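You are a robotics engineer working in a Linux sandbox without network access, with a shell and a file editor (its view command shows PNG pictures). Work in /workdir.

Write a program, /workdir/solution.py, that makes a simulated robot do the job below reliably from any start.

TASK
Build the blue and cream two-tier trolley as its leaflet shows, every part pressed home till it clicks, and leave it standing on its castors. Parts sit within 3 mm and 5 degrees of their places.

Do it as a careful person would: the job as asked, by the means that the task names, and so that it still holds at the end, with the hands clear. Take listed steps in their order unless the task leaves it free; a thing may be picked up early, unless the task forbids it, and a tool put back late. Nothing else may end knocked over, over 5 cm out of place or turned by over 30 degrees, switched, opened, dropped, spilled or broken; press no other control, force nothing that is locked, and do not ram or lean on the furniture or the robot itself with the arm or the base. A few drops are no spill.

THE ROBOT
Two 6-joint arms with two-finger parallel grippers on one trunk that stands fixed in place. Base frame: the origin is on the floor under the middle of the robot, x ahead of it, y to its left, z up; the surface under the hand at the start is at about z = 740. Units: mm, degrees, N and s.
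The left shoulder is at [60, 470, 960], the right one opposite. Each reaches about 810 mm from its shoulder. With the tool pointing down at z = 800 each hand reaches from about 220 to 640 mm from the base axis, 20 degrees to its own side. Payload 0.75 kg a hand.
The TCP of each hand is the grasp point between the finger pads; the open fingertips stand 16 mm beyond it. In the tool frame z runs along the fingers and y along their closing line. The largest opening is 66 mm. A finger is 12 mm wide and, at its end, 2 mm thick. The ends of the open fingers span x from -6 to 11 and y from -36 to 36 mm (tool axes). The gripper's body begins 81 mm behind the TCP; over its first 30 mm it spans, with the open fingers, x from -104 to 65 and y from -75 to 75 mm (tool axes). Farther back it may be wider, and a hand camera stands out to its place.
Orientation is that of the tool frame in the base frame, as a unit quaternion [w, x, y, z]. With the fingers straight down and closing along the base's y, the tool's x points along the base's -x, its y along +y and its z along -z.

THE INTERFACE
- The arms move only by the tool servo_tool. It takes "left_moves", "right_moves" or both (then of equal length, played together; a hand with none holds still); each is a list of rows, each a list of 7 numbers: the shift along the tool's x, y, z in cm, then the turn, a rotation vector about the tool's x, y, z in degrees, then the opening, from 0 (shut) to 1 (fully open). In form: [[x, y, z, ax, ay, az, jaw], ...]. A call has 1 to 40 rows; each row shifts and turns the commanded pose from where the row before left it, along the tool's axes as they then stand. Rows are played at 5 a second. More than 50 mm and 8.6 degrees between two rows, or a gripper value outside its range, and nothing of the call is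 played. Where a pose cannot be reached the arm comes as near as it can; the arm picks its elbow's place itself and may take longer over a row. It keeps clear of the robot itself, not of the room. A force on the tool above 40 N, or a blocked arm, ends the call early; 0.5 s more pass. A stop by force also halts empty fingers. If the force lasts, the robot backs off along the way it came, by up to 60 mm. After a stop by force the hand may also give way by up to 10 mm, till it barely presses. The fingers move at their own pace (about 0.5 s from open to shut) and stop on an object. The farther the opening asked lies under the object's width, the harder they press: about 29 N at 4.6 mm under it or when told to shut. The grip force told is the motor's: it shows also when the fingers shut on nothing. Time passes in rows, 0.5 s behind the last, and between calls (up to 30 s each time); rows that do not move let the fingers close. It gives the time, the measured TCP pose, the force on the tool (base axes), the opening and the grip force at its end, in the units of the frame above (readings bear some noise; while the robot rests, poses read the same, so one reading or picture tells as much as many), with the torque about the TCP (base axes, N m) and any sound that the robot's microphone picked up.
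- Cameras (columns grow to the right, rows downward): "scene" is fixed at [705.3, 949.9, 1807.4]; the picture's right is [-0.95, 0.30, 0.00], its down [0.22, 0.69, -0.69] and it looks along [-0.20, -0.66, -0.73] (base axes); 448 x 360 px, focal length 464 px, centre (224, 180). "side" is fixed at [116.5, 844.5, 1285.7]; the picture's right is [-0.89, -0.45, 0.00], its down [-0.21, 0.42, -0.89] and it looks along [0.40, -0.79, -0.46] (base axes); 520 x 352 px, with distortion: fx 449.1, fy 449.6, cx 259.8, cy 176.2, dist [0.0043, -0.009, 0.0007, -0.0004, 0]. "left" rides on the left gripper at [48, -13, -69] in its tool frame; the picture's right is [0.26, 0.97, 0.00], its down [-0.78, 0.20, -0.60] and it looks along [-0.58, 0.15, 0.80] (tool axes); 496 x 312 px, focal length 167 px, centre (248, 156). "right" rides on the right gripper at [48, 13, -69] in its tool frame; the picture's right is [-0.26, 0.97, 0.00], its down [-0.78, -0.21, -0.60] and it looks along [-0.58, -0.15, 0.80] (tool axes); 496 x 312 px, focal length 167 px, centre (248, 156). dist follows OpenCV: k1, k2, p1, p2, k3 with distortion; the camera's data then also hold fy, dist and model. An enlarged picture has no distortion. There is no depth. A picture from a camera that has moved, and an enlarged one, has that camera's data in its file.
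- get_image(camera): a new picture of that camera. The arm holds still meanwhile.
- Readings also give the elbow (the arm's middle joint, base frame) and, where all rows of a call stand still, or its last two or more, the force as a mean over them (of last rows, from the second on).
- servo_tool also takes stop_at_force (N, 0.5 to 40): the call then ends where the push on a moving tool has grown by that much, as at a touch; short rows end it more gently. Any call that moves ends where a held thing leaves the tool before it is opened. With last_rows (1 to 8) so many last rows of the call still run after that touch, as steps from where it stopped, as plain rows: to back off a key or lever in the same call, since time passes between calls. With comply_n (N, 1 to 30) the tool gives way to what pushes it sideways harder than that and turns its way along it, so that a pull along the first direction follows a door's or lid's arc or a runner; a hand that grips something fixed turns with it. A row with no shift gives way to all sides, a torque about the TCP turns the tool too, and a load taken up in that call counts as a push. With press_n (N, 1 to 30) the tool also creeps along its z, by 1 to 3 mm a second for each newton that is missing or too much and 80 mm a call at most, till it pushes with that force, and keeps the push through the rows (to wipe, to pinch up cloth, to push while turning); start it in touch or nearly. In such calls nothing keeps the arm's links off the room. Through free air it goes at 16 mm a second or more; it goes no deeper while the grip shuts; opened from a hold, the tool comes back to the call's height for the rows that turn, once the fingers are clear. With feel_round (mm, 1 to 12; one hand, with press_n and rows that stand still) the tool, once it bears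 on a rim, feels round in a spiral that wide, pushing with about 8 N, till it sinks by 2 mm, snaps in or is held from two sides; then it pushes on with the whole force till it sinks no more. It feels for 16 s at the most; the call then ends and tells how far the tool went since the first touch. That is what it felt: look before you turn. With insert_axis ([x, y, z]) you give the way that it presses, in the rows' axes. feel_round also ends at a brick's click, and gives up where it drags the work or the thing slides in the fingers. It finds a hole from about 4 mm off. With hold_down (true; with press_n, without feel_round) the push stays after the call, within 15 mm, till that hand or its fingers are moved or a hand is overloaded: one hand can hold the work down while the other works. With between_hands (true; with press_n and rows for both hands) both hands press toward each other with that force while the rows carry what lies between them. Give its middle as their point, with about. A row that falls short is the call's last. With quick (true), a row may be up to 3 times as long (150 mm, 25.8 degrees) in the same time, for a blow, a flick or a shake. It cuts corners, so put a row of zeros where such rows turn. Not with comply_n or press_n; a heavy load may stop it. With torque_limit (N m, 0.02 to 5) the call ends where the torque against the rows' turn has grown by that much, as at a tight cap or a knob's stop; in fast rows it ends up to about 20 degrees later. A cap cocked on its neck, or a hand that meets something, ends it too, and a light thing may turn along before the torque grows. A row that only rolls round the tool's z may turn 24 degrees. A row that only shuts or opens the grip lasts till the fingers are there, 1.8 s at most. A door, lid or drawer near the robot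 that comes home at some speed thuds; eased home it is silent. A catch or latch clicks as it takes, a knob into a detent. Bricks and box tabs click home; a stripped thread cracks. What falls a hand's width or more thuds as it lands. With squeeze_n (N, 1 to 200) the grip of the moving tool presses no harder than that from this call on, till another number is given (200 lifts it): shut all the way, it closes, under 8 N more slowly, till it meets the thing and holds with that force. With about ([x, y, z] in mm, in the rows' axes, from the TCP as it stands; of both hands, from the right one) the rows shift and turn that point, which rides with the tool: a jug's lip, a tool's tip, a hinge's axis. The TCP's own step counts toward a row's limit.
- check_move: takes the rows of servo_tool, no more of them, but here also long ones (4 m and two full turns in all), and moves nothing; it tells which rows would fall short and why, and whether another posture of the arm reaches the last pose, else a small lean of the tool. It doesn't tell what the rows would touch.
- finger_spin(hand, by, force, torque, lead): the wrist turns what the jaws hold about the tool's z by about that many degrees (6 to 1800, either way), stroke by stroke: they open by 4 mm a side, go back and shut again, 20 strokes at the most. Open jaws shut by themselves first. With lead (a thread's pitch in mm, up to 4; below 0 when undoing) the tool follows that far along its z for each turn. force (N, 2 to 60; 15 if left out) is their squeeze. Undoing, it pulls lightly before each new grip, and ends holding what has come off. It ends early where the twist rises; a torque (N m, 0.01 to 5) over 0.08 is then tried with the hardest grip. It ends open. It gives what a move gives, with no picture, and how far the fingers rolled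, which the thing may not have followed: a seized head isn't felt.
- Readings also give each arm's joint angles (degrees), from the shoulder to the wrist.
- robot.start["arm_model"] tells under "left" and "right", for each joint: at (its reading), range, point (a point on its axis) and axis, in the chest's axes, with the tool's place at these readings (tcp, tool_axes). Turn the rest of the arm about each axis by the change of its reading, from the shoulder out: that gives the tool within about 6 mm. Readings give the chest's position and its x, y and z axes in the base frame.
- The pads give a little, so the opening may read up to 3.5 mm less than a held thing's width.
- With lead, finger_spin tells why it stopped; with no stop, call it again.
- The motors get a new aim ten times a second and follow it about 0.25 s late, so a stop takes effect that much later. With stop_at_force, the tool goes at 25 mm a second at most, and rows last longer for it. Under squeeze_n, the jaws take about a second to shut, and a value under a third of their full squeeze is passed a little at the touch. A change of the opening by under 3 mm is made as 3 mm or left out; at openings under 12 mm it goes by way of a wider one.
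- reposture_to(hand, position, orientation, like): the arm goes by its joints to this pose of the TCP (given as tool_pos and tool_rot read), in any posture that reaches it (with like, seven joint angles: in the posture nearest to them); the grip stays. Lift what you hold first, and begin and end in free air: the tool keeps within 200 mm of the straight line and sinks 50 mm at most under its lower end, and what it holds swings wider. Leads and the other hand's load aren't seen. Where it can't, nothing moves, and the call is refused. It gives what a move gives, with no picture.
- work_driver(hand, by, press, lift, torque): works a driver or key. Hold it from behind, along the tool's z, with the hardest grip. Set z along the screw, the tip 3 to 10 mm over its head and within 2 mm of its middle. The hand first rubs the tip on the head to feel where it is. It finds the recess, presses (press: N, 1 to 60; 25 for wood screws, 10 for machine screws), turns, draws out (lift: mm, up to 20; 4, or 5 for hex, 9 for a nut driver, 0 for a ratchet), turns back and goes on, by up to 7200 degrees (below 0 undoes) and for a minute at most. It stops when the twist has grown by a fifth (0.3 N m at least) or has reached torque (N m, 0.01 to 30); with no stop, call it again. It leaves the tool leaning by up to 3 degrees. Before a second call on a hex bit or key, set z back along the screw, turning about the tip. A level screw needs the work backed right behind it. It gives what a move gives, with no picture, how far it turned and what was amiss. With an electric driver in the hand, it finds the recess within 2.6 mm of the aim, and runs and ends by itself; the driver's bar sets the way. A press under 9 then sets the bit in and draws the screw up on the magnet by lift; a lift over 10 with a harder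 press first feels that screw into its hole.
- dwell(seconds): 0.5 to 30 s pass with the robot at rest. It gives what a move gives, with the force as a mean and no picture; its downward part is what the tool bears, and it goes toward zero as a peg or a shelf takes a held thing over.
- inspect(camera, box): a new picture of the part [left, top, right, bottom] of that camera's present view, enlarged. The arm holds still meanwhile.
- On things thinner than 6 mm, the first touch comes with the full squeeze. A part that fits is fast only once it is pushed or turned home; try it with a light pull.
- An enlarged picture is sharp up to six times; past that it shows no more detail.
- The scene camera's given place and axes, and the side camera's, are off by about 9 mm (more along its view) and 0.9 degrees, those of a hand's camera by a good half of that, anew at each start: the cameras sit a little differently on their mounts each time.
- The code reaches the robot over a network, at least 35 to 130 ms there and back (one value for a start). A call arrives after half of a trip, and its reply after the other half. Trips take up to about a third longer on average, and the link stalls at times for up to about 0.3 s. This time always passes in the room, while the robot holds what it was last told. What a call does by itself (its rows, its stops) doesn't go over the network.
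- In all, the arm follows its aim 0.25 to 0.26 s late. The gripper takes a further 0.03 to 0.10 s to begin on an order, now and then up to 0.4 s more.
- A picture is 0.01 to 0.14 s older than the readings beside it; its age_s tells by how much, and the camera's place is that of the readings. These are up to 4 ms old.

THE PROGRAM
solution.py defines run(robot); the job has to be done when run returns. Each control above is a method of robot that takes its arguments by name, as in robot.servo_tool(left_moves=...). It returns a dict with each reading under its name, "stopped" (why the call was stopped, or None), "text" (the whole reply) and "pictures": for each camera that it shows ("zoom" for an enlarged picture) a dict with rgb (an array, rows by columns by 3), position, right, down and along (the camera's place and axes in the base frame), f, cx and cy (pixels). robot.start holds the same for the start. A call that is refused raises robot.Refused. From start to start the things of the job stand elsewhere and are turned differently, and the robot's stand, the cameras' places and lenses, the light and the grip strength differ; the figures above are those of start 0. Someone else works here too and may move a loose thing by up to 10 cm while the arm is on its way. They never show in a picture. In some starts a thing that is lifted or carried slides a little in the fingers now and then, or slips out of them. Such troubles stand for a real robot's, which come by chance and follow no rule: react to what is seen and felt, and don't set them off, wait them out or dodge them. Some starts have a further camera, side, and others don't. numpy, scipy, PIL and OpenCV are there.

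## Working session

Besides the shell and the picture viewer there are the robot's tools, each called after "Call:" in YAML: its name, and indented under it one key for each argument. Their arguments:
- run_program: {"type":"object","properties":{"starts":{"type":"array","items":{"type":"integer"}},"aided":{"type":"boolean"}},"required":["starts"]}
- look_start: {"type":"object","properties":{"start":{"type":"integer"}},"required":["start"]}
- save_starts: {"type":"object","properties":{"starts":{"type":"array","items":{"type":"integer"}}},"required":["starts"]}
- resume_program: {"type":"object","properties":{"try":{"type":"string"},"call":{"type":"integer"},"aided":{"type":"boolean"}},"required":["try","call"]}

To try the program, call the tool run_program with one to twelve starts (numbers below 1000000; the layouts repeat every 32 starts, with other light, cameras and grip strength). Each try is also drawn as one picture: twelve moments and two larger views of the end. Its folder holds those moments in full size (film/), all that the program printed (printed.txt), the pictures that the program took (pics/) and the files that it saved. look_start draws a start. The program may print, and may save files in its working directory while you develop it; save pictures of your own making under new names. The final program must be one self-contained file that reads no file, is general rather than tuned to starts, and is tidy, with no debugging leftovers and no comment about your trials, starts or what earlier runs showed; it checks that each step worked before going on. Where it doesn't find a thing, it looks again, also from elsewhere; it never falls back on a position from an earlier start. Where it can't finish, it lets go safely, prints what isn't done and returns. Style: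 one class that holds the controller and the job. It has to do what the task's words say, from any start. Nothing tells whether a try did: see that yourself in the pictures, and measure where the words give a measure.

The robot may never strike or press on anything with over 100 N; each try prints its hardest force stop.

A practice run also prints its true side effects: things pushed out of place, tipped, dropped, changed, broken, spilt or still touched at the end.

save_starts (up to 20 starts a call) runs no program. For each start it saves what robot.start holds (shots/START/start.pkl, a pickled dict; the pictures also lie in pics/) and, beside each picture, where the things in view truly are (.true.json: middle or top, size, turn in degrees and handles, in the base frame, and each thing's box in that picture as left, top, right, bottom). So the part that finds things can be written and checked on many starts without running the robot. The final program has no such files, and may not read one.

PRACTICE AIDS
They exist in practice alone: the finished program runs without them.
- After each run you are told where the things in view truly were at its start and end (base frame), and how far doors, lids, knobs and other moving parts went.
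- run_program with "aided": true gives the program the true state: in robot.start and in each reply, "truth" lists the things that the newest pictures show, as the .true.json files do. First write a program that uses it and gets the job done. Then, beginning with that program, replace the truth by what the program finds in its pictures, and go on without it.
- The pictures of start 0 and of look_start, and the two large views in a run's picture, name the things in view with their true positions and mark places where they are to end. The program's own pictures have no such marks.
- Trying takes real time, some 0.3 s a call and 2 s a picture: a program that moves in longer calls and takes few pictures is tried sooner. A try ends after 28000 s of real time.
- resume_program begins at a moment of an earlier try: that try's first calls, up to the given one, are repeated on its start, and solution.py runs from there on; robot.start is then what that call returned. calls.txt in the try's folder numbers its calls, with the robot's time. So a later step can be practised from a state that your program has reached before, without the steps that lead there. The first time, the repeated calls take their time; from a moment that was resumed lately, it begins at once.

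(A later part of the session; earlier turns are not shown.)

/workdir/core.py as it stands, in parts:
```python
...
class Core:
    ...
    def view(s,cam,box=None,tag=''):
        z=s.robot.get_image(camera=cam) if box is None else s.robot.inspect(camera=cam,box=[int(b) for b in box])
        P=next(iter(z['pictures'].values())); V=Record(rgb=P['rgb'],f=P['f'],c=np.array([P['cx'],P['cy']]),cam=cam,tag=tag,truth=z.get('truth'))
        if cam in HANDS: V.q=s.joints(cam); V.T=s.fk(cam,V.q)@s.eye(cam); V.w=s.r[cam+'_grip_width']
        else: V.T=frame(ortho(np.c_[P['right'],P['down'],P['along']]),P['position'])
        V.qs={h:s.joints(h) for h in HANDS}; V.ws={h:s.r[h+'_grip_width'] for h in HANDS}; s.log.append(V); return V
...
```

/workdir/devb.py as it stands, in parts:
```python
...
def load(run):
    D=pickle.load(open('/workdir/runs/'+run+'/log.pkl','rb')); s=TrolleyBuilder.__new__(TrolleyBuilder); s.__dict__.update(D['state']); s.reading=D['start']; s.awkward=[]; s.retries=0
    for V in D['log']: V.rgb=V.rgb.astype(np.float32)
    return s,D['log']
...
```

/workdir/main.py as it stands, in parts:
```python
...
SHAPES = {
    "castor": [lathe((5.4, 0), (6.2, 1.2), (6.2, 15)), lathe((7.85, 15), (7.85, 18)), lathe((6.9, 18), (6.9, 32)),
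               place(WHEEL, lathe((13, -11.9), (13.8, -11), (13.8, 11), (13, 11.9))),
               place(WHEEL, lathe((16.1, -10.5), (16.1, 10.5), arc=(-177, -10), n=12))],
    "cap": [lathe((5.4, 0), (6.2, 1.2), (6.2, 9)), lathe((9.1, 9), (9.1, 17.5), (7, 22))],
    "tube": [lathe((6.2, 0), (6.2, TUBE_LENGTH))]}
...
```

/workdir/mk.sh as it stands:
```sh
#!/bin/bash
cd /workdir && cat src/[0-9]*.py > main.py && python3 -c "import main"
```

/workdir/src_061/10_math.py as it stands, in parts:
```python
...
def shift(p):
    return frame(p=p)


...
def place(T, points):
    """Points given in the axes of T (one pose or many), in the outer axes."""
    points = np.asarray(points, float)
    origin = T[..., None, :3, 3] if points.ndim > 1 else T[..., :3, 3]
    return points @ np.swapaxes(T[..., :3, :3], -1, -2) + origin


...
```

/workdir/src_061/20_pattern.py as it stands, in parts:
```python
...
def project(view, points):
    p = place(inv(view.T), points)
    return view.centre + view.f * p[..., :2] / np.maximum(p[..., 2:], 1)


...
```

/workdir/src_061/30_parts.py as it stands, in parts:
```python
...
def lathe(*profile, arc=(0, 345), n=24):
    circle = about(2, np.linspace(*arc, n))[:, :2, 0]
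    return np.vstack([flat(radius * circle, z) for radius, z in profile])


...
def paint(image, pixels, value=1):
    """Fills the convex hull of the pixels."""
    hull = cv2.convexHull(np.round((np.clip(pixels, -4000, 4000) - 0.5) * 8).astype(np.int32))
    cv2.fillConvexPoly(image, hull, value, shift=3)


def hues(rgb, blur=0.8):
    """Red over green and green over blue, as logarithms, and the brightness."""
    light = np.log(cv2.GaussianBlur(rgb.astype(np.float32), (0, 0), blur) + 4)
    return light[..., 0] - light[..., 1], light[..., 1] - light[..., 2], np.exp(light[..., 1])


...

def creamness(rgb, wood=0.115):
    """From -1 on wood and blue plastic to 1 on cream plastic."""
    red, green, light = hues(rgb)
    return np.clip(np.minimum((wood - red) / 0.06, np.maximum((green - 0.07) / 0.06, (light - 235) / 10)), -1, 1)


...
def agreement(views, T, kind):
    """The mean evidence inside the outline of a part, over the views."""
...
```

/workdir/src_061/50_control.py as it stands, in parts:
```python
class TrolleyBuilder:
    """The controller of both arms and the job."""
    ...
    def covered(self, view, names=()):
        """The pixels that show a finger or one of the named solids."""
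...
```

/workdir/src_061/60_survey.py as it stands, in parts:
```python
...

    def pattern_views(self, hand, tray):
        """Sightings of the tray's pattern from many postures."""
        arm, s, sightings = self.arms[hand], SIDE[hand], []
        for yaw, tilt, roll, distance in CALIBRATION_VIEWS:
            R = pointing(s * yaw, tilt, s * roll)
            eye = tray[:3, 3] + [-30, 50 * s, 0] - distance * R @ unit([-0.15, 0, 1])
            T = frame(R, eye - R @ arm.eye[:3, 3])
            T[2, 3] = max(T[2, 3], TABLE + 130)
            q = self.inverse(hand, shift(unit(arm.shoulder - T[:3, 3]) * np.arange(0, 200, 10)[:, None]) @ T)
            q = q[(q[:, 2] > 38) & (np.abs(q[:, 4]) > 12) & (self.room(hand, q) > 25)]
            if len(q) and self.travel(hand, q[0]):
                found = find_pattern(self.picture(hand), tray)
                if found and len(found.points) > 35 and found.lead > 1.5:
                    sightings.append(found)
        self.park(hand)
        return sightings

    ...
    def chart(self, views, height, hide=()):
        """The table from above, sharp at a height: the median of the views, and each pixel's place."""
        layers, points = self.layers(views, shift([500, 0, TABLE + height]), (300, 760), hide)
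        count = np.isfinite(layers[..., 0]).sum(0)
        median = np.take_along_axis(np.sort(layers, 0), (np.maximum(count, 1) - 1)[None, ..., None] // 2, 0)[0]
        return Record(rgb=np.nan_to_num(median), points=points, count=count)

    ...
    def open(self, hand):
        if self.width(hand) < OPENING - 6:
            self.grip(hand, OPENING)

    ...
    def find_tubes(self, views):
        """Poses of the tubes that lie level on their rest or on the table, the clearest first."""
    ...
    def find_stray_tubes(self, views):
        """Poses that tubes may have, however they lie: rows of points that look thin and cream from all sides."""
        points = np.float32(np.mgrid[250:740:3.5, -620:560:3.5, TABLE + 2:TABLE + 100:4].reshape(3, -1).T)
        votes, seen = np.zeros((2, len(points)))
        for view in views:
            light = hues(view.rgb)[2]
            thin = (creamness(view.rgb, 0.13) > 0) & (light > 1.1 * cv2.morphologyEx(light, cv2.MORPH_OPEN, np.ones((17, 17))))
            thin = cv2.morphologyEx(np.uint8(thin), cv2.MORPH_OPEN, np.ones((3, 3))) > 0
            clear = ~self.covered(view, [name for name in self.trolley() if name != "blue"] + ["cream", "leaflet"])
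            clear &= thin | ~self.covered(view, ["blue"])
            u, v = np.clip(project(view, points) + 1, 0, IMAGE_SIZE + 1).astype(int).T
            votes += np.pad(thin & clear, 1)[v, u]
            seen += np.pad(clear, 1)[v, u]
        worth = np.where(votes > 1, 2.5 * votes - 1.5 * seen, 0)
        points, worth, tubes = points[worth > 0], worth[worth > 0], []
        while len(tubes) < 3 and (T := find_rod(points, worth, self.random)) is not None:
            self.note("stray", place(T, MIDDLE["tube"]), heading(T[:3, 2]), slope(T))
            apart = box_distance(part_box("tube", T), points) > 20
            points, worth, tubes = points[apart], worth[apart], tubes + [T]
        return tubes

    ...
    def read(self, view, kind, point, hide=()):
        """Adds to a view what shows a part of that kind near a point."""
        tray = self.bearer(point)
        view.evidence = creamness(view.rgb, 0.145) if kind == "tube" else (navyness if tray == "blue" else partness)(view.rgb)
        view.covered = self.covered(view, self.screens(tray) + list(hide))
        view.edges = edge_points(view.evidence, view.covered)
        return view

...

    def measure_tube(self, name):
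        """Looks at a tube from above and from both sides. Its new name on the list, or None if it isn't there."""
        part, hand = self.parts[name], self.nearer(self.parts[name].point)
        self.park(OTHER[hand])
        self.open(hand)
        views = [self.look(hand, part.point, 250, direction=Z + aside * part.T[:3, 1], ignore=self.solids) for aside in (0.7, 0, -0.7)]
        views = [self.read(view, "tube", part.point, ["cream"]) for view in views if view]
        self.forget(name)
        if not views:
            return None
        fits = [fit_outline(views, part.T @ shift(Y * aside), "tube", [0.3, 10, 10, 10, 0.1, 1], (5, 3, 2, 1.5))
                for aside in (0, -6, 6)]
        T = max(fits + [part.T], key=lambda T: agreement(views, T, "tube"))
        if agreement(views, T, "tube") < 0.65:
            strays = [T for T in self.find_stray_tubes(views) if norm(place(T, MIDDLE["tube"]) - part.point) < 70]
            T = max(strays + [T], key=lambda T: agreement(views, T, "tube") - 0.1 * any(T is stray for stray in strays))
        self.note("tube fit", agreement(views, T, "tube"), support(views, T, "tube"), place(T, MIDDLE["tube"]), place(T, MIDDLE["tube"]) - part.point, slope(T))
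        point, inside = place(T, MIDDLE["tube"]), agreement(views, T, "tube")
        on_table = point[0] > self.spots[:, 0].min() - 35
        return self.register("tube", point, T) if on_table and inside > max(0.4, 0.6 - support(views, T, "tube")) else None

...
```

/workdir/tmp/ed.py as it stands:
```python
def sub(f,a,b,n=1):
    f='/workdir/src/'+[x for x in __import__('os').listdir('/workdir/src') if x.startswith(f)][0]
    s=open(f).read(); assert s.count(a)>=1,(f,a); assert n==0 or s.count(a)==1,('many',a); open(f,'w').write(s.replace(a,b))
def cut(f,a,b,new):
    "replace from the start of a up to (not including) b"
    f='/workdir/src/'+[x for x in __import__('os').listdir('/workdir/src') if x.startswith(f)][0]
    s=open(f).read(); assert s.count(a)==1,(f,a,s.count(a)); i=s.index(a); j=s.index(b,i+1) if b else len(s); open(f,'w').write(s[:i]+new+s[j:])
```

```bash
cd /workdir; mkdir -p tmp/tv; cat > tmp/ext.py <<'E'
import glob,gc
from devb import *
for d in sorted(glob.glob('runs/05[5-9]_*')+glob.glob('runs/06[01]_*')):
    n=os.path.basename(d)
    if os.path.exists('tmp/tv/%s.pkl'%n) or not os.path.exists(d+'/log.pkl') or os.path.getsize(d+'/log.pkl')>4e8: continue
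    D=pickle.load(open(d+'/log.pkl','rb')); L=D['log']
    first=next((i for i,V in enumerate(L) if V.tag=='measure_tube'),None)
    if first is None: continue
    keep=[V for i,V in enumerate(L) if i<36 or (i>=first and V.tag in('measure_tube','take'))][:36+20]
    pickle.dump(dict(views=keep,state=D['state'],start=D['start']),open('tmp/tv/%s.pkl'%n,'wb')); del D,L; gc.collect()
E
time ./py tmp/ext.py; ls tmp/tv | wc -l; du -sh tmp/tv
cat > tmp/hue.py <<'E'
import glob
from devb import *
for f in sorted(glob.glob('tmp/tv/*.pkl')):
    D=pickle.load(open(f,'rb')); s=TrolleyBuilder.__new__(TrolleyBuilder); s.__dict__.update(D['state']); s.reading=D['start']
    R={'take':[[],[],[]],'measure_tube':[[],[],[]]}
    for V in D['views'][36:]:
        tubes=[b.T@shift(-Z*90) for n,b in V.solids.items() if n.startswith('part') and b.half[2]>80 and b.T[2,3]>755]
        if not tubes: continue
        red,green,light=hues(V.rgb); cov=s.covered(V)
        ins=np.zeros(red.shape,np.uint8); ring=ins.copy(); gap=ins.copy()
        for T in tubes:
            paint(ins,project(V,place(T,lathe((3,8),(3,172))))); paint(gap,project(V,place(T,lathe((10,-6),(10,186))))); paint(ring,project(V,place(T,lathe((20,0),(20,180)))))
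        a=(ins>0)&~cov; b=(ring>0)&(gap==0)&~cov
        R[V.tag][0]+=list(red[a][::5]); R[V.tag][1]+=list(red[b][::5]); R[V.tag][2]+=list(green[a][::5])
    if not R['take'][0]: continue
    print(os.path.basename(f)[:-4].replace('_start',':').ljust(8),*['| %s cream %s wood %s green %s'%(k[:4],np.percentile(v[0],[50,90]).round(2),np.percentile(v[1],[5,50]).round(2),np.percentile(v[2],[10,50]).round(2)) for k,v in R.items()])
E
./py tmp/hue.py
```

```text
39
1.1G	tmp/tv
056:34   | take cream [0.09 0.1 ] wood [0.22 0.29] green [0.19 0.24] | meas cream [0.07 0.1 ] wood [0.17 0.25] green [0.15 0.19]
056:35   | take cream [0.09 0.1 ] wood [0.22 0.3 ] green [0.2  0.25] | meas cream [0.06 0.09] wood [0.16 0.25] green [0.14 0.18]
056:39   | take cream [0.08 0.09] wood [0.22 0.29] green [0.12 0.25] | meas cream [0.04 0.09] wood [0.16 0.24] green [0.09 0.17]
056:40   | take cream [0.08 0.1 ] wood [0.24 0.3 ] green [0.22 0.27] | meas cream [0.07 0.09] wood [0.16 0.25] green [0.15 0.2 ]
056:45   | take cream [0.08 0.1 ] wood [0.22 0.3 ] green [0.14 0.25] | meas cream [0.06 0.09] wood [0.17 0.24] green [0.11 0.17]
057:42   | take cream [0.08 0.09] wood [0.2  0.29] green [0.19 0.25] | meas cream [0.05 0.09] wood [0.16 0.25] green [0.12 0.18]
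057:43   | take cream [0.08 0.1 ] wood [0.23 0.28] green [0.14 0.23] | meas cream [0.07 0.1 ] wood [0.17 0.25] green [0.15 0.2 ]
057:46   | take cream [0.09 0.1 ] wood [0.21 0.31] green [0.19 0.24] | meas cream [0.07 0.11] wood [0.17 0.26] green [0.14 0.19]
057:47   | take cream [0.07 0.1 ] wood [0.19 0.28] green [0.03 0.22] | meas cream [0.03 0.08] wood [0.16 0.23] green [0.03 0.12]
057:48   | take cream [0.09 0.1 ] wood [0.26 0.3 ] green [0.18 0.23] | meas cream [0.08 0.27] wood [0.19 0.26] green [0.14 0.2 ]
057:49   | take cream [0.06 0.08] wood [0.19 0.27] green [0.16 0.22] | meas cream [0.03 0.08] wood [0.14 0.21] green [0.06 0.12]
057:50   | take cream [0.09 0.11] wood [0.25 0.3 ] green [0.2  0.25] | meas cream [0.09 0.11] wood [0.18 0.27] green [0.16 0.2 ]
057:51   | take cream [0.07 0.11] wood [0.19 0.28] green [0.12 0.21] | meas cream [0.05 0.08] wood [0.16 0.23] green [0.07 0.15]
058:66   | take cream [0.09 0.1 ] wood [0.23 0.3 ] green [0.2  0.25] | meas cream [0.07 0.1 ] wood [0.17 0.25] green [0.14 0.19]
058:68   | take cream [0.09 0.1 ] wood [0.22 0.3 ] green [0.2  0.26] | meas cream [0.07 0.1 ] wood [0.18 0.25] green [0.15 0.19]
058:69   | take cream [0.09 0.1 ] wood [0.24 0.3 ] green [0.19 0.25] | meas cream [0.07 0.1 ] wood [0.17 0.25] green [0.14 0.18]
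058:76   | take cream [0.07 0.09] wood [0.23 0.28] green [0.2  0.25] | meas cream [0.06 0.08] wood [0.17 0.24] green [0.12 0.18]
058:78   | take cream [0.09 0.1 ] wood [0.21 0.31] green [0.19 0.26] | meas cream [0.06 0.11] wood [0.17 0.26] green [0.15 0.2 ]
058:79   | take cream [0.09 0.11] wood [0.23 0.3 ] green [0.16 0.23] | meas cream [0.08 0.1 ] wood [0.18 0.26] green [0.14 0.19]
058:80   | take cream [0.08 0.1 ] wood [0.25 0.29] green [0.19 0.25] | meas cream [0.07 0.1 ] wood [0.18 0.26] green [0.15 0.2 ]
058:83   | take cream [0.08 0.1 ] wood [0.22 0.28] green [0.15 0.2 ] | meas cream [0.08 0.11] wood [0.19 0.26] green [0.13 0.18]
059:64   | take cream [0.1  0.11] wood [0.22 0.32] green [0.21 0.26] | meas cream [0.07 0.11] wood [0.18 0.26] green [0.15 0.19]
059:67   | take cream [0.08 0.1 ] wood [0.22 0.29] green [0.19 0.24] | meas cream [0.06 0.09] wood [0.16 0.25] green [0.14 0.18]
059:70   | take cream [0.07 0.1 ] wood [0.2  0.27] green [0.11 0.21] | meas cream [0.07 0.09] wood [0.16 0.24] green [0.09 0.15]
059:71   | take cream [0.08 0.09] wood [0.22 0.29] green [0.19 0.26] | meas cream [0.05 0.08] wood [0.16 0.24] green [0.13 0.18]
059:72   | take cream [0.09 0.1 ] wood [0.23 0.31] green [0.2  0.26] | meas cream [0.07 0.1 ] wood [0.17 0.26] green [0.14 0.19]
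059:73   | take cream [0.09 0.12] wood [0.21 0.3 ] green [0.2  0.26] | meas cream [0.08 0.13] wood [0.18 0.26] green [0.16 0.21]
059:74   | take cream [0.08 0.1 ] wood [0.2 0.3] green [0.19 0.24] | meas cream [0.05 0.09] wood [0.15 0.24] green [0.14 0.18]
060:81   | take cream [0.06 0.08] wood [0.21 0.28] green [0.18 0.25] | meas cream [0.03 0.08] wood [0.14 0.22] green [0.06 0.15]
060:82   | take cream [0.1  0.13] wood [0.24 0.31] green [0.19 0.26] | meas cream [0.09 0.27] wood [0.19 0.27] green [0.15 0.21]
060:97   | take cream [0.09 0.26] wood [0.24 0.32] green [0.21 0.26] | meas cream [0.08 0.27] wood [0.17 0.25] green [0.15 0.21]
061:20   | take cream [0.09 0.11] wood [0.2  0.32] green [0.2  0.26] | meas cream [0.09 0.27] wood [0.16 0.26] green [0.16 0.22]
061:21   | take cream [0.06 0.09] wood [0.18 0.26] green [-0.    0.13] | meas cream [0.03 0.08] wood [0.13 0.21] green [-0.    0.05]
061:22   | take cream [0.12 0.14] wood [0.24 0.34] green [0.23 0.28] | meas cream [0.1  0.13] wood [0.21 0.29] green [0.17 0.21]
061:23   | take cream [0.1  0.11] wood [0.21 0.31] green [0.14 0.27] | meas cream [0.09 0.26] wood [0.02 0.24] green [0.16 0.21]
061:24   | take cream [0.07 0.09] wood [0.2  0.28] green [0.19 0.25] | meas cream [0.05 0.09] wood [0.16 0.24] green [0.12 0.19]
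061:25   | take cream [0.09 0.1 ] wood [0.23 0.31] green [0.2  0.25] | meas cream [0.07 0.1 ] wood [0.17 0.26] green [0.15 0.19]
061:26   | take cream [0.07 0.09] wood [0.19 0.28] green [0.13 0.24] | meas cream [0.02 0.07] wood [0.15 0.22] green [0.04 0.15]
061:27   | take cream [0.08 0.09] wood [0.21 0.28] green [0.16 0.22] | meas cream [0.08 0.11] wood [0.18 0.25] green [0.14 0.19]
real	0m16.162s
user	0m2.713s
sys	0m2.407s
```

```bash
cd /workdir; cat > tmp/hue2.py <<'E'
import glob,main
from devb import *
def new(rgb,share):
    red, green, light = hues(rgb)
    wood=np.median(np.r_[red[red>0.14],0.25])
    return np.clip(np.minimum((share*wood - red) / 0.06, np.maximum((green - 0.07) / 0.06, (light - 235) / 10)), -1, 1),wood
for f in sorted(glob.glob('tmp/tv/*.pkl')):
    D=pickle.load(open(f,'rb')); s=TrolleyBuilder.__new__(TrolleyBuilder); s.__dict__.update(D['state']); s.reading=D['start']
    R={'take':[],'measure_tube':[]}
    for V in D['views'][36:]:
        tubes=[b.T@shift(-Z*90) for n,b in V.solids.items() if n.startswith('part') and b.half[2]>80 and b.T[2,3]>755]
        if not tubes: continue
        cov=s.covered(V); ins=np.zeros(cov.shape,np.uint8); ring=ins.copy(); gap=ins.copy()
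        for T in tubes:
            paint(ins,project(V,place(T,lathe((6,2),(6,178))))); paint(gap,project(V,place(T,lathe((10,-6),(10,186))))); paint(ring,project(V,place(T,lathe((20,0),(20,180)))))
        a=(ins>0)&~cov; b=(ring>0)&(gap==0)&~cov
        if a.sum()<50: continue
        o=creamness(V.rgb,0.145); n,w=new(V.rgb,0.62)
        R[V.tag].append([o[a].mean(),o[b].mean(),n[a].mean(),n[b].mean(),w])
    if not R['take']: continue
    ch=s.chart([V for V in D['views'][:36] if V.tag in('scan','pattern_views')],22); w=new(ch.rgb,.5)[1]
    print(os.path.basename(f)[:-4].replace('_start',':').ljust(8),*['| %s %s'%(k[:4],np.median(v,0)) for k,v in R.items()],'chart %.2f'%w)
E
./py tmp/hue2.py
```

```text
056:34   | take [ 0.69 -1.    0.8  -0.99  0.26] | meas [ 0.72 -0.93  0.55 -0.98  0.2 ] chart 0.19
056:35   | take [ 0.72 -1.    0.87 -0.99  0.27] | meas [ 0.79 -0.89  0.61 -0.96  0.2 ] chart 0.20
056:39   | take [ 0.75 -0.99  0.83 -0.99  0.25] | meas [ 0.76 -0.89  0.6  -0.97  0.2 ] chart 0.19
056:40   | take [ 0.7  -1.    0.75 -1.    0.24] | meas [ 0.72 -0.89  0.55 -0.95  0.2 ] chart 0.20
056:45   | take [ 0.7  -0.99  0.78 -0.98  0.25] | meas [ 0.7  -0.93  0.56 -0.99  0.2 ] chart 0.19
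057:42   | take [ 0.74 -0.99  0.79 -0.99  0.25] | meas [ 0.76 -0.89  0.58 -0.96  0.2 ] chart 0.21
057:43   | take [ 0.74 -1.    0.78 -0.99  0.25] | meas [ 0.61 -0.91  0.47 -0.97  0.21] chart 0.20
057:46   | take [ 0.61 -1.    0.8  -0.98  0.27] | meas [ 0.64 -0.95  0.53 -0.98  0.21] chart 0.21
057:47   | take [ 0.71 -0.96  0.7  -0.97  0.23] | meas [ 0.84 -0.85  0.69 -0.97  0.19] chart 0.17
057:48   | take [ 0.73 -1.    0.84 -1.    0.26] | meas [ 0.38 -0.97  0.29 -1.    0.21] chart 0.22
057:49   | take [ 0.75 -0.99  0.74 -0.99  0.22] | meas [ 0.63 -0.72  0.5  -0.89  0.18] chart 0.16
057:50   | take [ 0.59 -1.    0.7  -1.    0.25] | meas [ 0.58 -0.96  0.5  -0.98  0.22] chart 0.21
057:51   | take [ 0.64 -0.98  0.64 -0.97  0.24] | meas [ 0.78 -0.86  0.61 -0.96  0.19] chart 0.18
058:66   | take [ 0.66 -1.    0.8  -1.    0.27] | meas [ 0.65 -0.91  0.5  -0.97  0.2 ] chart 0.20
058:68   | take [ 0.63 -1.    0.8  -0.99  0.26] | meas [ 0.71 -0.96  0.56 -0.99  0.21] chart 0.20
058:69   | take [ 0.64 -1.    0.78 -0.99  0.26] | meas [ 0.72 -0.97  0.6  -0.99  0.21] chart 0.19
058:76   | take [ 0.81 -1.    0.83 -0.99  0.25] | meas [ 0.71 -0.91  0.58 -0.97  0.2 ] chart 0.19
058:78   | take [ 0.6  -1.    0.75 -0.99  0.26] | meas [ 0.59 -0.95  0.42 -0.99  0.2 ] chart 0.20
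058:79   | take [ 0.68 -1.    0.75 -0.99  0.26] | meas [ 0.63 -0.96  0.5  -0.99  0.21] chart 0.20
058:80   | take [ 0.73 -1.    0.8  -1.    0.25] | meas [ 0.7  -0.94  0.54 -0.98  0.21] chart 0.21
058:83   | take [ 0.71 -1.    0.83 -0.98  0.26] | meas [ 0.61 -0.96  0.46 -0.98  0.21] chart 0.20
059:64   | take [ 0.47 -1.    0.62 -0.99  0.25] | meas [ 0.64 -0.95  0.55 -0.99  0.21] chart 0.20
059:67   | take [ 0.73 -1.    0.79 -0.99  0.25] | meas [ 0.73 -0.89  0.57 -0.97  0.2 ] chart 0.19
059:70   | take [ 0.69 -0.99  0.7  -0.99  0.24] | meas [ 0.68 -0.88  0.49 -0.96  0.2 ] chart 0.18
059:71   | take [ 0.7  -1.    0.8  -0.99  0.26] | meas [ 0.83 -0.88  0.62 -0.98  0.19] chart 0.20
059:72   | take [ 0.69 -1.    0.79 -1.    0.25] | meas [ 0.71 -0.92  0.54 -0.98  0.21] chart 0.20
059:73   | take [ 0.49 -1.    0.62 -0.98  0.26] | meas [ 0.47 -0.95  0.35 -0.98  0.21] chart 0.20
059:74   | take [ 0.73 -0.99  0.81 -0.98  0.26] | meas [ 0.75 -0.85  0.58 -0.95  0.19] chart 0.20
060:81   | take [ 0.82 -0.99  0.82 -0.99  0.24] | meas [ 0.62 -0.76  0.49 -0.9   0.18] chart 0.18
060:82   | take [ 0.44 -1.    0.43 -1.    0.24] | meas [ 0.05 -0.98 -0.02 -0.99  0.22] chart 0.21
060:97   | take [ 0.56 -1.    0.69 -1.    0.28] | meas [ 0.11 -0.9   0.01 -0.98  0.2 ] chart 0.21
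061:20   | take [ 0.47 -1.    0.6  -0.98  0.26] | meas [-0.02 -0.92 -0.08 -0.96  0.2 ] chart 0.20
061:21   | take [ 0.68 -0.95  0.66 -0.96  0.22] | meas [ 0.58 -0.68  0.47 -0.89  0.18] chart 0.16
061:22   | take [ 0.13 -1.    0.67 -0.98  0.3 ] | meas [ 0.39 -1.    0.4  -1.    0.23] chart 0.22
061:23   | take [ 0.57 -1.    0.7  -1.    0.24] | meas [ 0.04 -0.91 -0.08 -0.94  0.21] chart 0.20
061:24   | take [ 0.77 -0.98  0.83 -0.98  0.24] | meas [ 0.77 -0.87  0.6  -0.97  0.19] chart 0.18
061:25   | take [ 0.63 -1.    0.79 -0.99  0.25] | meas [ 0.69 -0.94  0.55 -0.98  0.21] chart 0.20
061:26   | take [ 0.71 -0.97  0.7  -0.98  0.23] | meas [ 0.82 -0.78  0.65 -0.94  0.18] chart 0.17
061:27   | take [ 0.69 -1.    0.77 -0.98  0.26] | meas [ 0.67 -0.93  0.55 -0.96  0.21] chart 0.19
```

```bash
cd /workdir; for d in runs/061_* runs/057_start49 runs/057_start47; do echo "$(basename $d): $(grep -E '\] (leaflet|table|cap strip|castor block) ' $d/notes.txt | head -4 | cut -d']' -f2- | tr '\n' ';' | cut -c1-220)"; done; grep -E -B6 -A3 "TROUBLE" runs/061_start21/notes.txt | cut -c1-170
```

```text
061_start20:  leaflet [703.93 -48.89 740.  ] -0.01 434.0 22; cap strip 0.15 [374.  18. 754.] 90; castor block 0.19 [400. 368. 762.] 90; table 304.0 558.0;
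061_start21:  leaflet [698.   -78.65 740.  ] 0.0 452.0 22; cap strip 0.19 [ 372. -126.  754.] 90; castor block 0.19 [396. 224. 762.] 90; table 304.0 410.0;
061_start22:  leaflet [641.84 -58.45 740.  ] 2.24 442.0 22; cap strip 0.18 [310. -78. 754.] 90; castor block 0.18 [336. 272. 762.] 90; table 244.0 460.0;
061_start23:  leaflet [643.54  47.71 740.  ] 2.2 444.0 24; cap strip 0.21 [324.  16. 754.] 90; castor block 0.17 [350. 366. 762.] 90; table 258.0 552.0;
061_start24:  leaflet [691.4   91.49 740.  ] -1.57 438.0 22; cap strip 0.21 [370. -36. 754.] 90; castor block 0.17 [400. 316. 762.] 90; table 306.0 502.0;
061_start25:  leaflet [658.    56.09 740.  ] 0.0 434.0 22; cap strip 0.22 [324. -26. 754.] 90; castor block 0.18 [344. 326. 762.] 90; table 258.0 514.0;
061_start26:  leaflet [682.73  18.29 740.  ] -0.4 450.0 24; cap strip 0.21 [366. -32. 754.] 90; castor block 0.16 [392. 320. 762.] 90; table 302.0 506.0;
061_start27:  leaflet [756.21 -58.99 740.  ] -0.72 442.0 22; cap strip 0.22 [426. -88. 754.] 90; castor block 0.19 [458. 264. 762.] 90; table 360.0 450.0;
057_start49:  leaflet [706.16 178.05 740.  ] 1.27 466.0 24; cap strip 0.22 [374.  22. 754.] 90; castor block 0.19 [398. 372. 762.] 90; table 308.0 550.0;
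057_start47:  leaflet [628.64 -97.65 740.  ] 0.68 490.0 24; cap strip 0.21 [318. -32. 754.] 90; castor block 0.18 [348. 320. 762.] 90; table 254.0 504.0;
[458 t641 v91] lay [339.  360.  746.2] -100.0 2.11 [-23.06  19.75 130.84  -0.28  30.24  74.47]
[473 t661 v94] examine castor True 1.79 [441.   139.78 755.63] [-0.22  0.84  0.5 ] [-0.97 -0.26  0.  ]
[473 t661 v94] grasps [441.   139.78 755.63] left []
[473 t661 v94] grasps [441.   139.78 755.63] left []
[473 t661 v94] grasps [441.   139.78 755.63] left [('left', 'wheel', 56)]
[477 t668 v95] last look castor 0.86 0.86 56.71 [-35.84  45.78  77.56 -13.79  59.09  21.54]
[478 t671 v95] TROUBLE the fingers met something
[484 t680 v96] tray blue 138 [489.47 -53.58 774.16] [ 0.  0. -1.] 89.94
[488 t685 v97] tray cream 122 [ 538.71 -518.4   742.9 ] [ 0. -0.  1.] 34.35
[517 t718 v105] tube 0.72 [580. 154. 762.] 14
--
[650 t898 v135] examine castor True 1.82 [350.02  27.09 754.88] [0.82 0.27 0.51] [-0.29  0.95 -0.03]
[654 t903 v136] last look castor 0.89 0.92 15.07 [ 67.11  48.29  75.99 -23.63  44.55  60.72]
[657 t909 v136] took stem [10.7]
[657 t909 v136] lift [0, 0, 0]
[658 t909 v136] STOPPED servo_tool stopped in row 10 (right hand): the held thing left the tool; the commanded pose is now the measured one
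[658 t909 v136] TEXT ['stopped in row 10 (right hand): the held thing left the tool; the commanded pose is now the measured one']
[658 t912 v136] TROUBLE the load slipped out of the right hand
[666 t922 v137] tray blue 142 [489.41 -53.83 773.95] [ 0.  0. -1.] 89.92
[670 t928 v138] tray cream 111 [ 538.52 -518.18  742.73] [ 0. -0.  1.] 34.25
[699 t960 v146] thing None [373.78  11.51 750.  ] 888 88.94
--
[843 t1164 v170] examine castor True 1.9 [560.37 357.67 755.19] [-0.61 -0.59  0.52] [ 0.7  -0.71  0.01]
[847 t1170 v171] last look castor 0.85 0.96 33.55 [ -2.18  56.2   59.44 -23.88  75.13 142.86]
[854 t1181 v171] took stem [10.5]
[854 t1181 v171] lift [0, 0, 0]
[855 t1181 v171] STOPPED servo_tool stopped in row 10 (left hand): the held thing left the tool; the commanded pose is now the measured one
[855 t1181 v171] TEXT ['stopped in row 10 (left hand): the held thing left the tool; the commanded pose is now the measured one']
[855 t1184 v171] TROUBLE the load slipped out of the left hand
[863 t1195 v172] tray blue 138 [487.14 -49.66 774.16] [ 0.  0. -1.] 91.61
[867 t1200 v173] tray cream 111 [ 538.55 -518.36  742.63] [ 0. -0.  1.] 34.29
[896 t1233 v181] thing None [574.35 398.5  750.  ] 1100 66.6
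```

```bash
cd /workdir; grep -E -B7 -A2 "TROUBLE" runs/061_start23/notes.txt runs/061_start20/notes.txt -h | cut -c1-170
```

```text
[371 t520 v76] lay [543.  480.  746.2] -80.0 -21.11 [ 18.5   48.57  85.03 -47.59  65.47 128.08]
[372 t522 v76] REFUSED reposture_to it found no way there; nothing moved [ -18.71   41.92    0.     85.07   46.15   69.32 -124.12]
[372 t522 v76] REFUSED reposture_to it found no way there; nothing moved [ 19.51  21.64   0.   111.82  51.08  29.1  -78.79]
[379 t534 v76] MARK making room 2
[389 t547 v79] examine castor True 1.63 [291.44 122.03 755.11] [-0.03 -0.85  0.52] [ 1.   -0.02  0.03]
[389 t547 v79] grasps [291.44 122.03 755.11] right [('left', 'wheel', 64), ('left', 'stem', 24), ('right', 'wheel', 70)]
[393 t553 v80] last look castor 0.81 0.79 70.62 [ 63.65  57.01  57.12  19.37  48.04 -57.09]
[399 t562 v80] TROUBLE the fingers met something
[405 t572 v81] tray blue 141 [497.38  53.16 773.97] [ 0.  0. -1.] 90.6
[409 t577 v82] tray cream 136 [ 458.73 -339.19  742.07] [ 0. -0.  1.] 88.14
--
[487 t680 v103] lay [ 343.  -130.   746.2] -40.0 16.66 [-70.8   55.63  65.15  32.2   34.01 -52.75]
[504 t705 v106] examine castor True 1.85 [ 338.32 -128.84  755.39] [ 0.59 -0.61  0.52] [0.72 0.7  0.  ]
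[509 t714 v107] last look castor 0.83 0.96 19.79 [ 60.1   39.49  93.58 -16.76  56.4  121.73]
[516 t725 v107] took stem [12.8]
[516 t725 v107] lift [0, 0, 0]
[517 t725 v107] STOPPED servo_tool stopped in row 6 (right hand): the held thing left the tool; the commanded pose is now the measured one
[517 t725 v107] TEXT ['stopped in row 6 (right hand): the held thing left the tool; the commanded pose is now the measured one']
[517 t727 v107] TROUBLE the load slipped out of the right hand
[525 t739 v108] tray blue 142 [497.43  53.17 773.95] [ 0.  0. -1.] 90.57
[529 t744 v109] tray cream 136 [ 458.62 -339.28  742.09] [ 0. -0.  1.] 88.25
--
[1236 t1721 v215] hooked [-4.61  0.71 -7.79] 16.5
[1238 t1722 v215] TEXT ['heard: snap']
[1238 t1723 v215] push 9 [0, 0] [-2.35 -0.58 -0.77] [[0.6, -1.1, 13.7]]
[1241 t1727 v215] MARK cap 3 12
[1244 t1731 v216] tray cream 124 [501.01  -3.54 959.93] [-0.  0.  1.] 89.36
[1254 t1742 v219] examine cap True 1.69 [486.25 231.25 748.73] [ 0.52  0.85 -0.04] [-0.85  0.51 -0.16]
[1258 t1746 v220] last look cap -1.0 0.0 20.26 [-12.01  53.53  73.98 -41.97  74.35 -51.34]
[1258 t1746 v220] TROUBLE the cap has moved
[1264 t1754 v221] tray cream 119 [501.07  -3.46 960.16] [-0.  0.  1.] 89.33
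[1295 t1786 v229] thing None [567.17 254.44 750.  ] 288 119.68
```

```bash
cd /workdir; for d in runs/05[7-9]_* runs/061_*; do echo "$(basename $d | sed 's/_start/:/') $(grep -E 'took stem|left the tool;.*\]$|MARK turning' $d/notes.txt | sed -E 's/.*took stem \[(.*)\]/\1/; s/.*stopped in row ([0-9]+).*/SLIP\1/; s/.*MARK.*/|/' | tr '\n' ' ')"; done
```

```text
057:42 10.7 10.7 10.8 10.8 | 
057:43 10.8 10.8 10.8 10.8 10.8 | 
057:46 12.0 10.6 10.6 10.6 10.8 10.6 | 
057:47 10.8 10.5 10.5 10.8 10.5 10.8 | 
057:48 10.7 10.7 10.7 10.7 10.9 | 
057:49 10.7 10.7 10.7 10.7 11.0 | 
057:50 10.8 10.8 10.8 10.8 | 
057:51 10.9 10.9 10.9 10.9 | 
058:66 10.8 10.6 10.8 10.8 | 
058:68 11.2 10.8 10.8 10.8 10.8 | 
058:69 10.8 10.8 10.8 10.8 10.8 | 
058:76 10.5 10.9 10.9 10.5 10.5 | 
058:78 10.7 10.6 10.8 10.6 10.7 10.6 10.6 | 
058:79 10.8 10.8 10.8 10.5 10.8 10.8 | 
058:80 10.8 10.8 10.8 10.5 11.1 | 
058:83 10.9 10.7 10.7 10.7 | 
059:64 10.8 10.5 11.0 12.0 | 
059:65 10.9 10.9 SLIP1 10.5 10.5 10.5 
059:67 10.6 10.7 10.7 10.6 10.7 | 
059:70 10.6 10.6 10.6 10.6 10.6 10.6 | 
059:71 10.8 10.6 10.8 [413 t562 v81] TEXT ['heard: thud', 'stopped (left hand): the held thing left the tool; the commanded pose is now the measured one'] 10.8 10.8 | 
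059:72 10.7 10.7 10.7 10.7 | 
059:73 12.8 10.7 10.7 12.6 10.8 | 
059:74 10.6 10.6 10.6 10.6 | 
061:20 10.7 10.8 10.7 10.8 10.9 | 
061:21 10.9 10.7 10.7 SLIP10 10.5 10.5 SLIP10 10.9 | 
061:22 10.6 10.6 10.6 11.0 10.6 | 
061:23 11.0 10.6 10.6 12.8 SLIP6 11.0 10.6 | 
061:24 11.8 10.9 10.6 11.0 10.8 10.7 | 
061:25 10.5 10.5 10.5 11.3 10.5 | 
061:26 10.8 10.8 10.8 10.8 10.5 | 
061:27 10.6 13.2 10.8 10.8 10.8 | 
```

```bash
cd /workdir; ./py - <<'E'
from ed import *
sub('30','''def creamness(rgb, wood=0.115):
    """From -1 on wood and blue plastic to 1 on cream plastic."""
    red, green, light = hues(rgb)
    return np.clip(np.minimum((wood - red) / 0.06,''','''def creamness(rgb, gap=0.08):
    """From -1 on wood and blue plastic to 1 on cream plastic, which is at least by the gap less red than the wood."""
    red, green, light = hues(rgb)
    wood = min(np.median(np.r_[red[red > 0.14], 0.2]), 0.25)
    return np.clip(np.minimum((wood - gap - red) / 0.06,''')
sub('60','creamness(view.rgb, 0.13)','creamness(view.rgb, 0.065)')
sub('60','creamness(view.rgb, 0.145)','creamness(view.rgb, 0.052)')
E
./mk.sh; cat > tmp/hue3.py <<'E'
import glob,main
from devb import *
def old(rgb, gap=0.08):
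    wood={0.08:0.115,0.065:0.13,0.052:0.145}[gap]
    red, green, light = hues(rgb)
    return np.clip(np.minimum((wood - red) / 0.06, np.maximum((green - 0.07) / 0.06, (light - 235) / 10)), -1, 1)
new=main.creamness
for f in sorted(glob.glob('tmp/tv/*.pkl'))[int(sys.argv[1])::2]:
    D=pickle.load(open(f,'rb')); s=TrolleyBuilder.__new__(TrolleyBuilder); s.__dict__.update(D['state']); s.reading=D['start']
    for V in D['views']: V.rgb=V.rgb.astype(np.float32)
    views=[V for V in D['views'][:36] if V.tag in('scan','pattern_views')]
    last=[V for V in D['views'][:36] if V.tag=='scan'][-1]
    s.solids=dict(last.solids); s.solids['leaflet']=D['state']['solids']['leaflet']; s.solids['cream']=D['views'][36].solids['cream']; s.stacked=False; s.fitted={k:set() for k in SHAPES}; s.fitted['tube']=set()
    out=[]
    for fn in (old,new):
        main.creamness=fn; N=[]; s.note=lambda *a:N.append(a[1])
        class F(set):
            def __len__(self): return 0
        src=s.find_tubes(views); 
        A={'take':[],'measure_tube':[]}
        for V in D['views'][36:]:
            tubes=[b.T@shift(-Z*90) for n,b in V.solids.items() if n.startswith('part') and b.half[2]>80 and b.T[2,3]>755]
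            if not tubes: continue
            V.evidence=fn(V.rgb,0.052); V.covered=s.covered(V)
            a=max(agreement([V],T,'tube') for T in tubes); b=max(agreement([V],T@shift(Y*14),'tube') for T in tubes[:1])
            A[V.tag].append([a,b])
        out.append('%s take %s meas %s'%(np.round([min(N),len(N)],2),np.median(A['take'],0) if A['take'] else 0,np.median(A['measure_tube'],0)))
    print(os.path.basename(f)[:-4].replace('_start',':').ljust(8),' || '.join(out),flush=True)
E
(./py tmp/hue3.py 0 > tmp/a.txt & ./py tmp/hue3.py 1 > tmp/b.txt; wait); cat tmp/a.txt tmp/b.txt | sort
```

```text
056:34   [0.78 4.  ] take [ 0.7  -0.46] meas [ 0.72 -0.72] || [0.77 4.  ] take [ 0.94 -0.11] meas [ 0.74 -0.73]
056:35   [0.81 4.  ] take [ 0.69 -0.94] meas [ 0.76 -0.81] || [0.85 4.  ] take [ 0.93 -0.68] meas [ 0.8  -0.81]
056:39   [0.92 4.  ] take [ 0.73 -0.86] meas [ 0.72 -0.62] || [0.91 4.  ] take [ 0.92 -0.54] meas [ 0.74 -0.65]
056:40   [0.75 4.  ] take [ 0.67 -0.93] meas [ 0.71 -0.77] || [0.81 4.  ] take [ 0.9  -0.87] meas [ 0.75 -0.7 ]
056:45   [0.77 4.  ] take [ 0.72 -0.5 ] meas [ 0.7  -0.75] || [0.7 4. ] take [ 0.91 -0.32] meas [ 0.74 -0.75]
057:42   [0.89 4.  ] take [ 0.72 -0.51] meas [ 0.76 -0.76] || [0.89 4.  ] take [ 0.92 -0.12] meas [ 0.78 -0.75]
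057:43   [0.76 4.  ] take [ 0.76 -0.78] meas [ 0.63 -0.68] || [0.8 4. ] take [ 0.94 -0.59] meas [ 0.67 -0.61]
057:46   [0.77 4.  ] take [ 0.63 -0.96] meas [ 0.65 -0.87] || [0.83 4.  ] take [ 0.88 -0.82] meas [ 0.73 -0.81]
057:47   [0.84 4.  ] take [ 0.8  -0.56] meas [ 0.89 -0.75] || [0.83 4.  ] take [ 0.9  -0.27] meas [ 0.84 -0.82]
057:48   [0.79 4.  ] take [ 0.74 -0.98] meas [ 0.55 -0.93] || [0.9 4. ] take [ 0.92 -0.91] meas [ 0.71 -0.88]
057:49   [0.68 4.  ] take [ 0.88 -0.06] meas [ 0.69 -0.24] || [0.72 4.  ] take [0.94 0.07] meas [ 0.65 -0.42]
057:50   [0.6 4. ] take [ 0.59 -1.  ] meas [ 0.59 -0.88] || [0.72 4.  ] take [ 0.89 -0.88] meas [ 0.8 -0.8]
057:51   [0.83 4.  ] take [ 0.84 -0.22] meas [ 0.78 -0.65] || [0.82 4.  ] take [0.94 0.05] meas [ 0.74 -0.72]
058:66   [0.74 4.  ] take [ 0.69 -0.79] meas [ 0.67 -0.73] || [0.74 4.  ] take [ 0.92 -0.58] meas [ 0.7 -0.7]
058:68   [0.68 4.  ] take [ 0.62 -0.87] meas [ 0.72 -0.8 ] || [0.69 4.  ] take [ 0.93 -0.78] meas [ 0.8  -0.76]
058:69   [0.74 4.  ] take [ 0.65 -0.98] meas [ 0.75 -0.84] || [0.74 4.  ] take [ 0.93 -0.83] meas [ 0.82 -0.8 ]
058:76   [0.71 4.  ] take [ 0.81 -0.5 ] meas [ 0.71 -0.72] || [0.71 4.  ] take [ 0.94 -0.31] meas [ 0.73 -0.73]
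058:78   [0.87 4.  ] take [ 0.61 -0.79] meas [ 0.62 -0.75] || [0.86 4.  ] take [ 0.9  -0.28] meas [ 0.64 -0.75]
058:79   [0.69 4.  ] take [0.54 0.  ] meas [ 0.61 -0.61] || [0.7 4. ] take [0.89 0.  ] meas [ 0.76 -0.55]
058:80   [0.74 4.  ] take [ 0.74 -0.98] meas [ 0.72 -0.83] || [0.84 4.  ] take [ 0.9  -0.89] meas [ 0.8  -0.79]
058:83   [0.59 4.  ] take [ 0.76 -0.93] meas [ 0.59 -0.93] || [0.63 4.  ] take [ 0.93 -0.7 ] meas [ 0.7  -0.87]
059:64   [0.72 4.  ] take [ 0.54 -0.98] meas [ 0.65 -0.86] || [0.78 4.  ] take [ 0.86 -0.82] meas [ 0.76 -0.79]
059:67   [0.83 4.  ] take [ 0.73 -0.96] meas [ 0.74 -0.79] || [0.83 4.  ] take [ 0.9  -0.83] meas [ 0.76 -0.79]
059:70   [0.71 4.  ] take [ 0.79 -0.31] meas [ 0.7  -0.57] || [0.64 4.  ] take [0.93 0.21] meas [ 0.71 -0.58]
059:71   [0.9 4. ] take [ 0.76 -0.7 ] meas [ 0.82 -0.78] || [0.9 4. ] take [ 0.91 -0.39] meas [ 0.78 -0.78]
059:72   [0.74 4.  ] take [ 0.69 -1.  ] meas [ 0.7  -0.82] || [0.77 4.  ] take [ 0.92 -0.98] meas [ 0.77 -0.79]
059:73   [0.75 4.  ] take [ 0.52 -0.6 ] meas [ 0.61 -0.52] || [0.79 4.  ] take [ 0.89 -0.3 ] meas [ 0.68 -0.43]
059:74   [0.87 4.  ] take [ 0.73 -0.43] meas [ 0.79 -0.76] || [0.88 4.  ] take [ 0.91 -0.06] meas [ 0.77 -0.8 ]
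060:81   [0.76 4.  ] take [ 0.87 -0.51] meas [ 0.58 -0.33] || [0.76 4.  ] take [ 0.93 -0.18] meas [ 0.56 -0.44]
060:82   [0.6 4. ] take [ 0.5 -1. ] meas [ 0.59 -0.95] || [0.66 4.  ] take [ 0.85 -0.99] meas [ 0.75 -0.87]
060:97   [0.79 4.  ] take [ 0.6  -0.54] meas [ 0.67 -0.84] || [0.87 4.  ] take [ 0.92 -0.27] meas [ 0.77 -0.81]
061:20   [0.8 4. ] take [ 0.51 -0.6 ] meas [ 0.57 -0.89] || [0.83 4.  ] take [ 0.86 -0.03] meas [ 0.61 -0.87]
061:21   [0.61 4.  ] take [ 0.81 -0.49] meas [ 0.57 -0.49] || [0.68 4.  ] take [ 0.89 -0.27] meas [ 0.51 -0.61]
061:22   [0.49 4.  ] take [ 0.16 -0.82] meas [ 0.47 -0.96] || [0.66 4.  ] take [ 0.79 -0.62] meas [ 0.79 -0.9 ]
061:23   [0.65 4.  ] take [ 0.7 -1. ] meas [ 0.47 -0.84] || [0.71 4.  ] take [ 0.93 -1.  ] meas [ 0.6  -0.75]
061:24   [0.83 4.  ] take [ 0.78 -0.68] meas [ 0.79 -0.65] || [0.76 4.  ] take [ 0.94 -0.27] meas [ 0.75 -0.69]
061:25   [0.75 4.  ] take [ 0.62 -0.89] meas [ 0.67 -0.77] || [0.77 4.  ] take [ 0.92 -0.65] meas [ 0.77 -0.71]
061:26   [0.89 4.  ] take [ 0.77 -0.16] meas [ 0.79 -0.68] || [0.91 4.  ] take [0.86 0.03] meas [ 0.76 -0.77]
061:27   [0.65 4.  ] take [ 0.71 -0.96] meas [ 0.71 -0.84] || [0.64 4.  ] take [ 0.87 -0.76] meas [ 0.79 -0.75]
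```

```bash
cd /workdir; sed -i 's/0.2\]), 0.25)/0.2]), 0.23)/' src/30_parts.py; ./mk.sh; for d in runs/05[7-9]_* runs/061_*; do echo "$(basename $d | sed 's/_start/:/') $(awk '/last look castor/{c[n++]=$7} /last look cap/{p[m++]=$7} /examine .* True/{t++; if($7<lo||!lo)lo=$7} /examine .* False/{f++} /\] watch/{k=$5; if(!(k in w)||$7<w[k])w[k]=$7} /capped/{cc=cc" "$7} END{a=9;for(i in c)if(c[i]<a)a=c[i]; b=9;for(i in p)if(p[i]<b)b=p[i]; print "castor",a,"cap",b,"sure",t,"unsure",f+0,"merit",lo,"watch",w["castor"],w["tube"],w["cap"],cc}' $d/notes.txt)"; done
```

```text
057:42 castor 0.62 cap 0.65 sure 14 unsure 0 merit 1.73 watch 0.59 0.58 0.49 
057:43 castor 0.69 cap 0.68 sure 15 unsure 0 merit 1.65 watch 0.33 0.49 0.42 
057:46 castor 0.65 cap -1.0 sure 20 unsure 0 merit 1.49 watch 0.59 0.48 0.44  -1.0 0.59 -1.0 0.67 -0.94 0.63 -1.0 0.76
057:47 castor 0.72 cap 0.68 sure 14 unsure 0 merit 1.73 watch 0.49 0.44 0.4  -1.0 0.68 -0.99 0.74
057:48 castor 0.67 cap 0.67 sure 13 unsure 0 merit 1.49 watch 0.49 0.4  
057:49 castor 0.68 cap 0.79 sure 23 unsure 0 merit 1.76 watch 0.47 0.46 0.55 
057:50 castor 0.79 cap 0.59 sure 17 unsure 0 merit 1.74 watch 0.45 0.61 0.45  -1.0 -0.99 -1.0 0.7
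057:51 castor 0.74 cap 0.69 sure 18 unsure 0 merit 1.65 watch 0.55 0.61 0.52 
058:66 castor 0.68 cap 0.69 sure 19 unsure 1 merit 1.72 watch 0.44 0.47 0.51 
058:68 castor 0.74 cap 0.72 sure 24 unsure 0 merit 1.76 watch 0.53 0.47 0.62 
058:69 castor 0.71 cap 0.64 sure 19 unsure 0 merit 1.6 watch 0.44 0.34 0.63 
058:76 castor 0.74 cap 0.64 sure 23 unsure 1 merit 1.64 watch 0.6 0.47 0.61 
058:78 castor 0.55 cap 0.69 sure 17 unsure 0 merit 1.57 watch 0.38 0.37 0.51 
058:79 castor 0.72 cap 0.73 sure 18 unsure 0 merit 1.62 watch 0.41 0.27 0.57  -1.0 -1.0 -1.0 0.68
058:80 castor 0.65 cap 0.63 sure 18 unsure 0 merit 1.46 watch 0.32 0.45 0.5 
058:83 castor 0.75 cap 0.7 sure 20 unsure 0 merit 1.58 watch 0.61 0.48 0.58 
059:64 castor 0.66 cap 0.63 sure 15 unsure 0 merit 1.54 watch 0.55 0.42 0.44 
059:65 castor 0.79 cap 0.74 sure 101 unsure 2 merit 1.49 watch 0.58   
059:67 castor 0.61 cap 0.65 sure 18 unsure 0 merit 1.68 watch 0.53 0.5 0.61  -1.0 0.65 -1.0 0.69
059:70 castor 0.7 cap 0.61 sure 19 unsure 0 merit 1.57 watch 0.61 0.38 0.63 
059:71 castor 0.73 cap 0.79 sure 19 unsure 0 merit 1.66 watch 0.58 0.41 0.62 
059:72 castor 0.77 cap 0.61 sure 18 unsure 0 merit 1.39 watch 0.5 0.43 0.39 
059:73 castor 0.6 cap 0.7 sure 16 unsure 0 merit 1.56 watch 0.59 0.37 0.61 
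059:74 castor 0.54 cap 0.62 sure 16 unsure 0 merit 1.63 watch 0.6 0.49 0.61 
061:20 castor 0.78 cap -1.0 sure 17 unsure 0 merit 1.52 watch 0.53 0.48 0.61  -0.96 0.63 0.79 0.74
061:21 castor 0.83 cap 0.8 sure 22 unsure 0 merit 1.74 watch 0.6 0.42 0.65 
061:22 castor 0.69 cap 0.57 sure 12 unsure 0 merit 1.61 watch 0.57 0.41  
061:23 castor 0.69 cap 0.51 sure 18 unsure 0 merit 1.63 watch 0.5 0.37 0.59 
061:24 castor 0.76 cap 0.69 sure 23 unsure 0 merit 1.43 watch 0.57 0.4 0.55 
061:25 castor 0.74 cap 0.64 sure 13 unsure 0 merit 1.74 watch 0.59 0.48 0.64 
061:26 castor 0.69 cap 0.66 sure 15 unsure 0 merit 1.62 watch 0.52 0.43 0.61 
061:27 castor 0.71 cap 0.64 sure 20 unsure 0 merit 1.62 watch 0.64 0.4 0.6 
```

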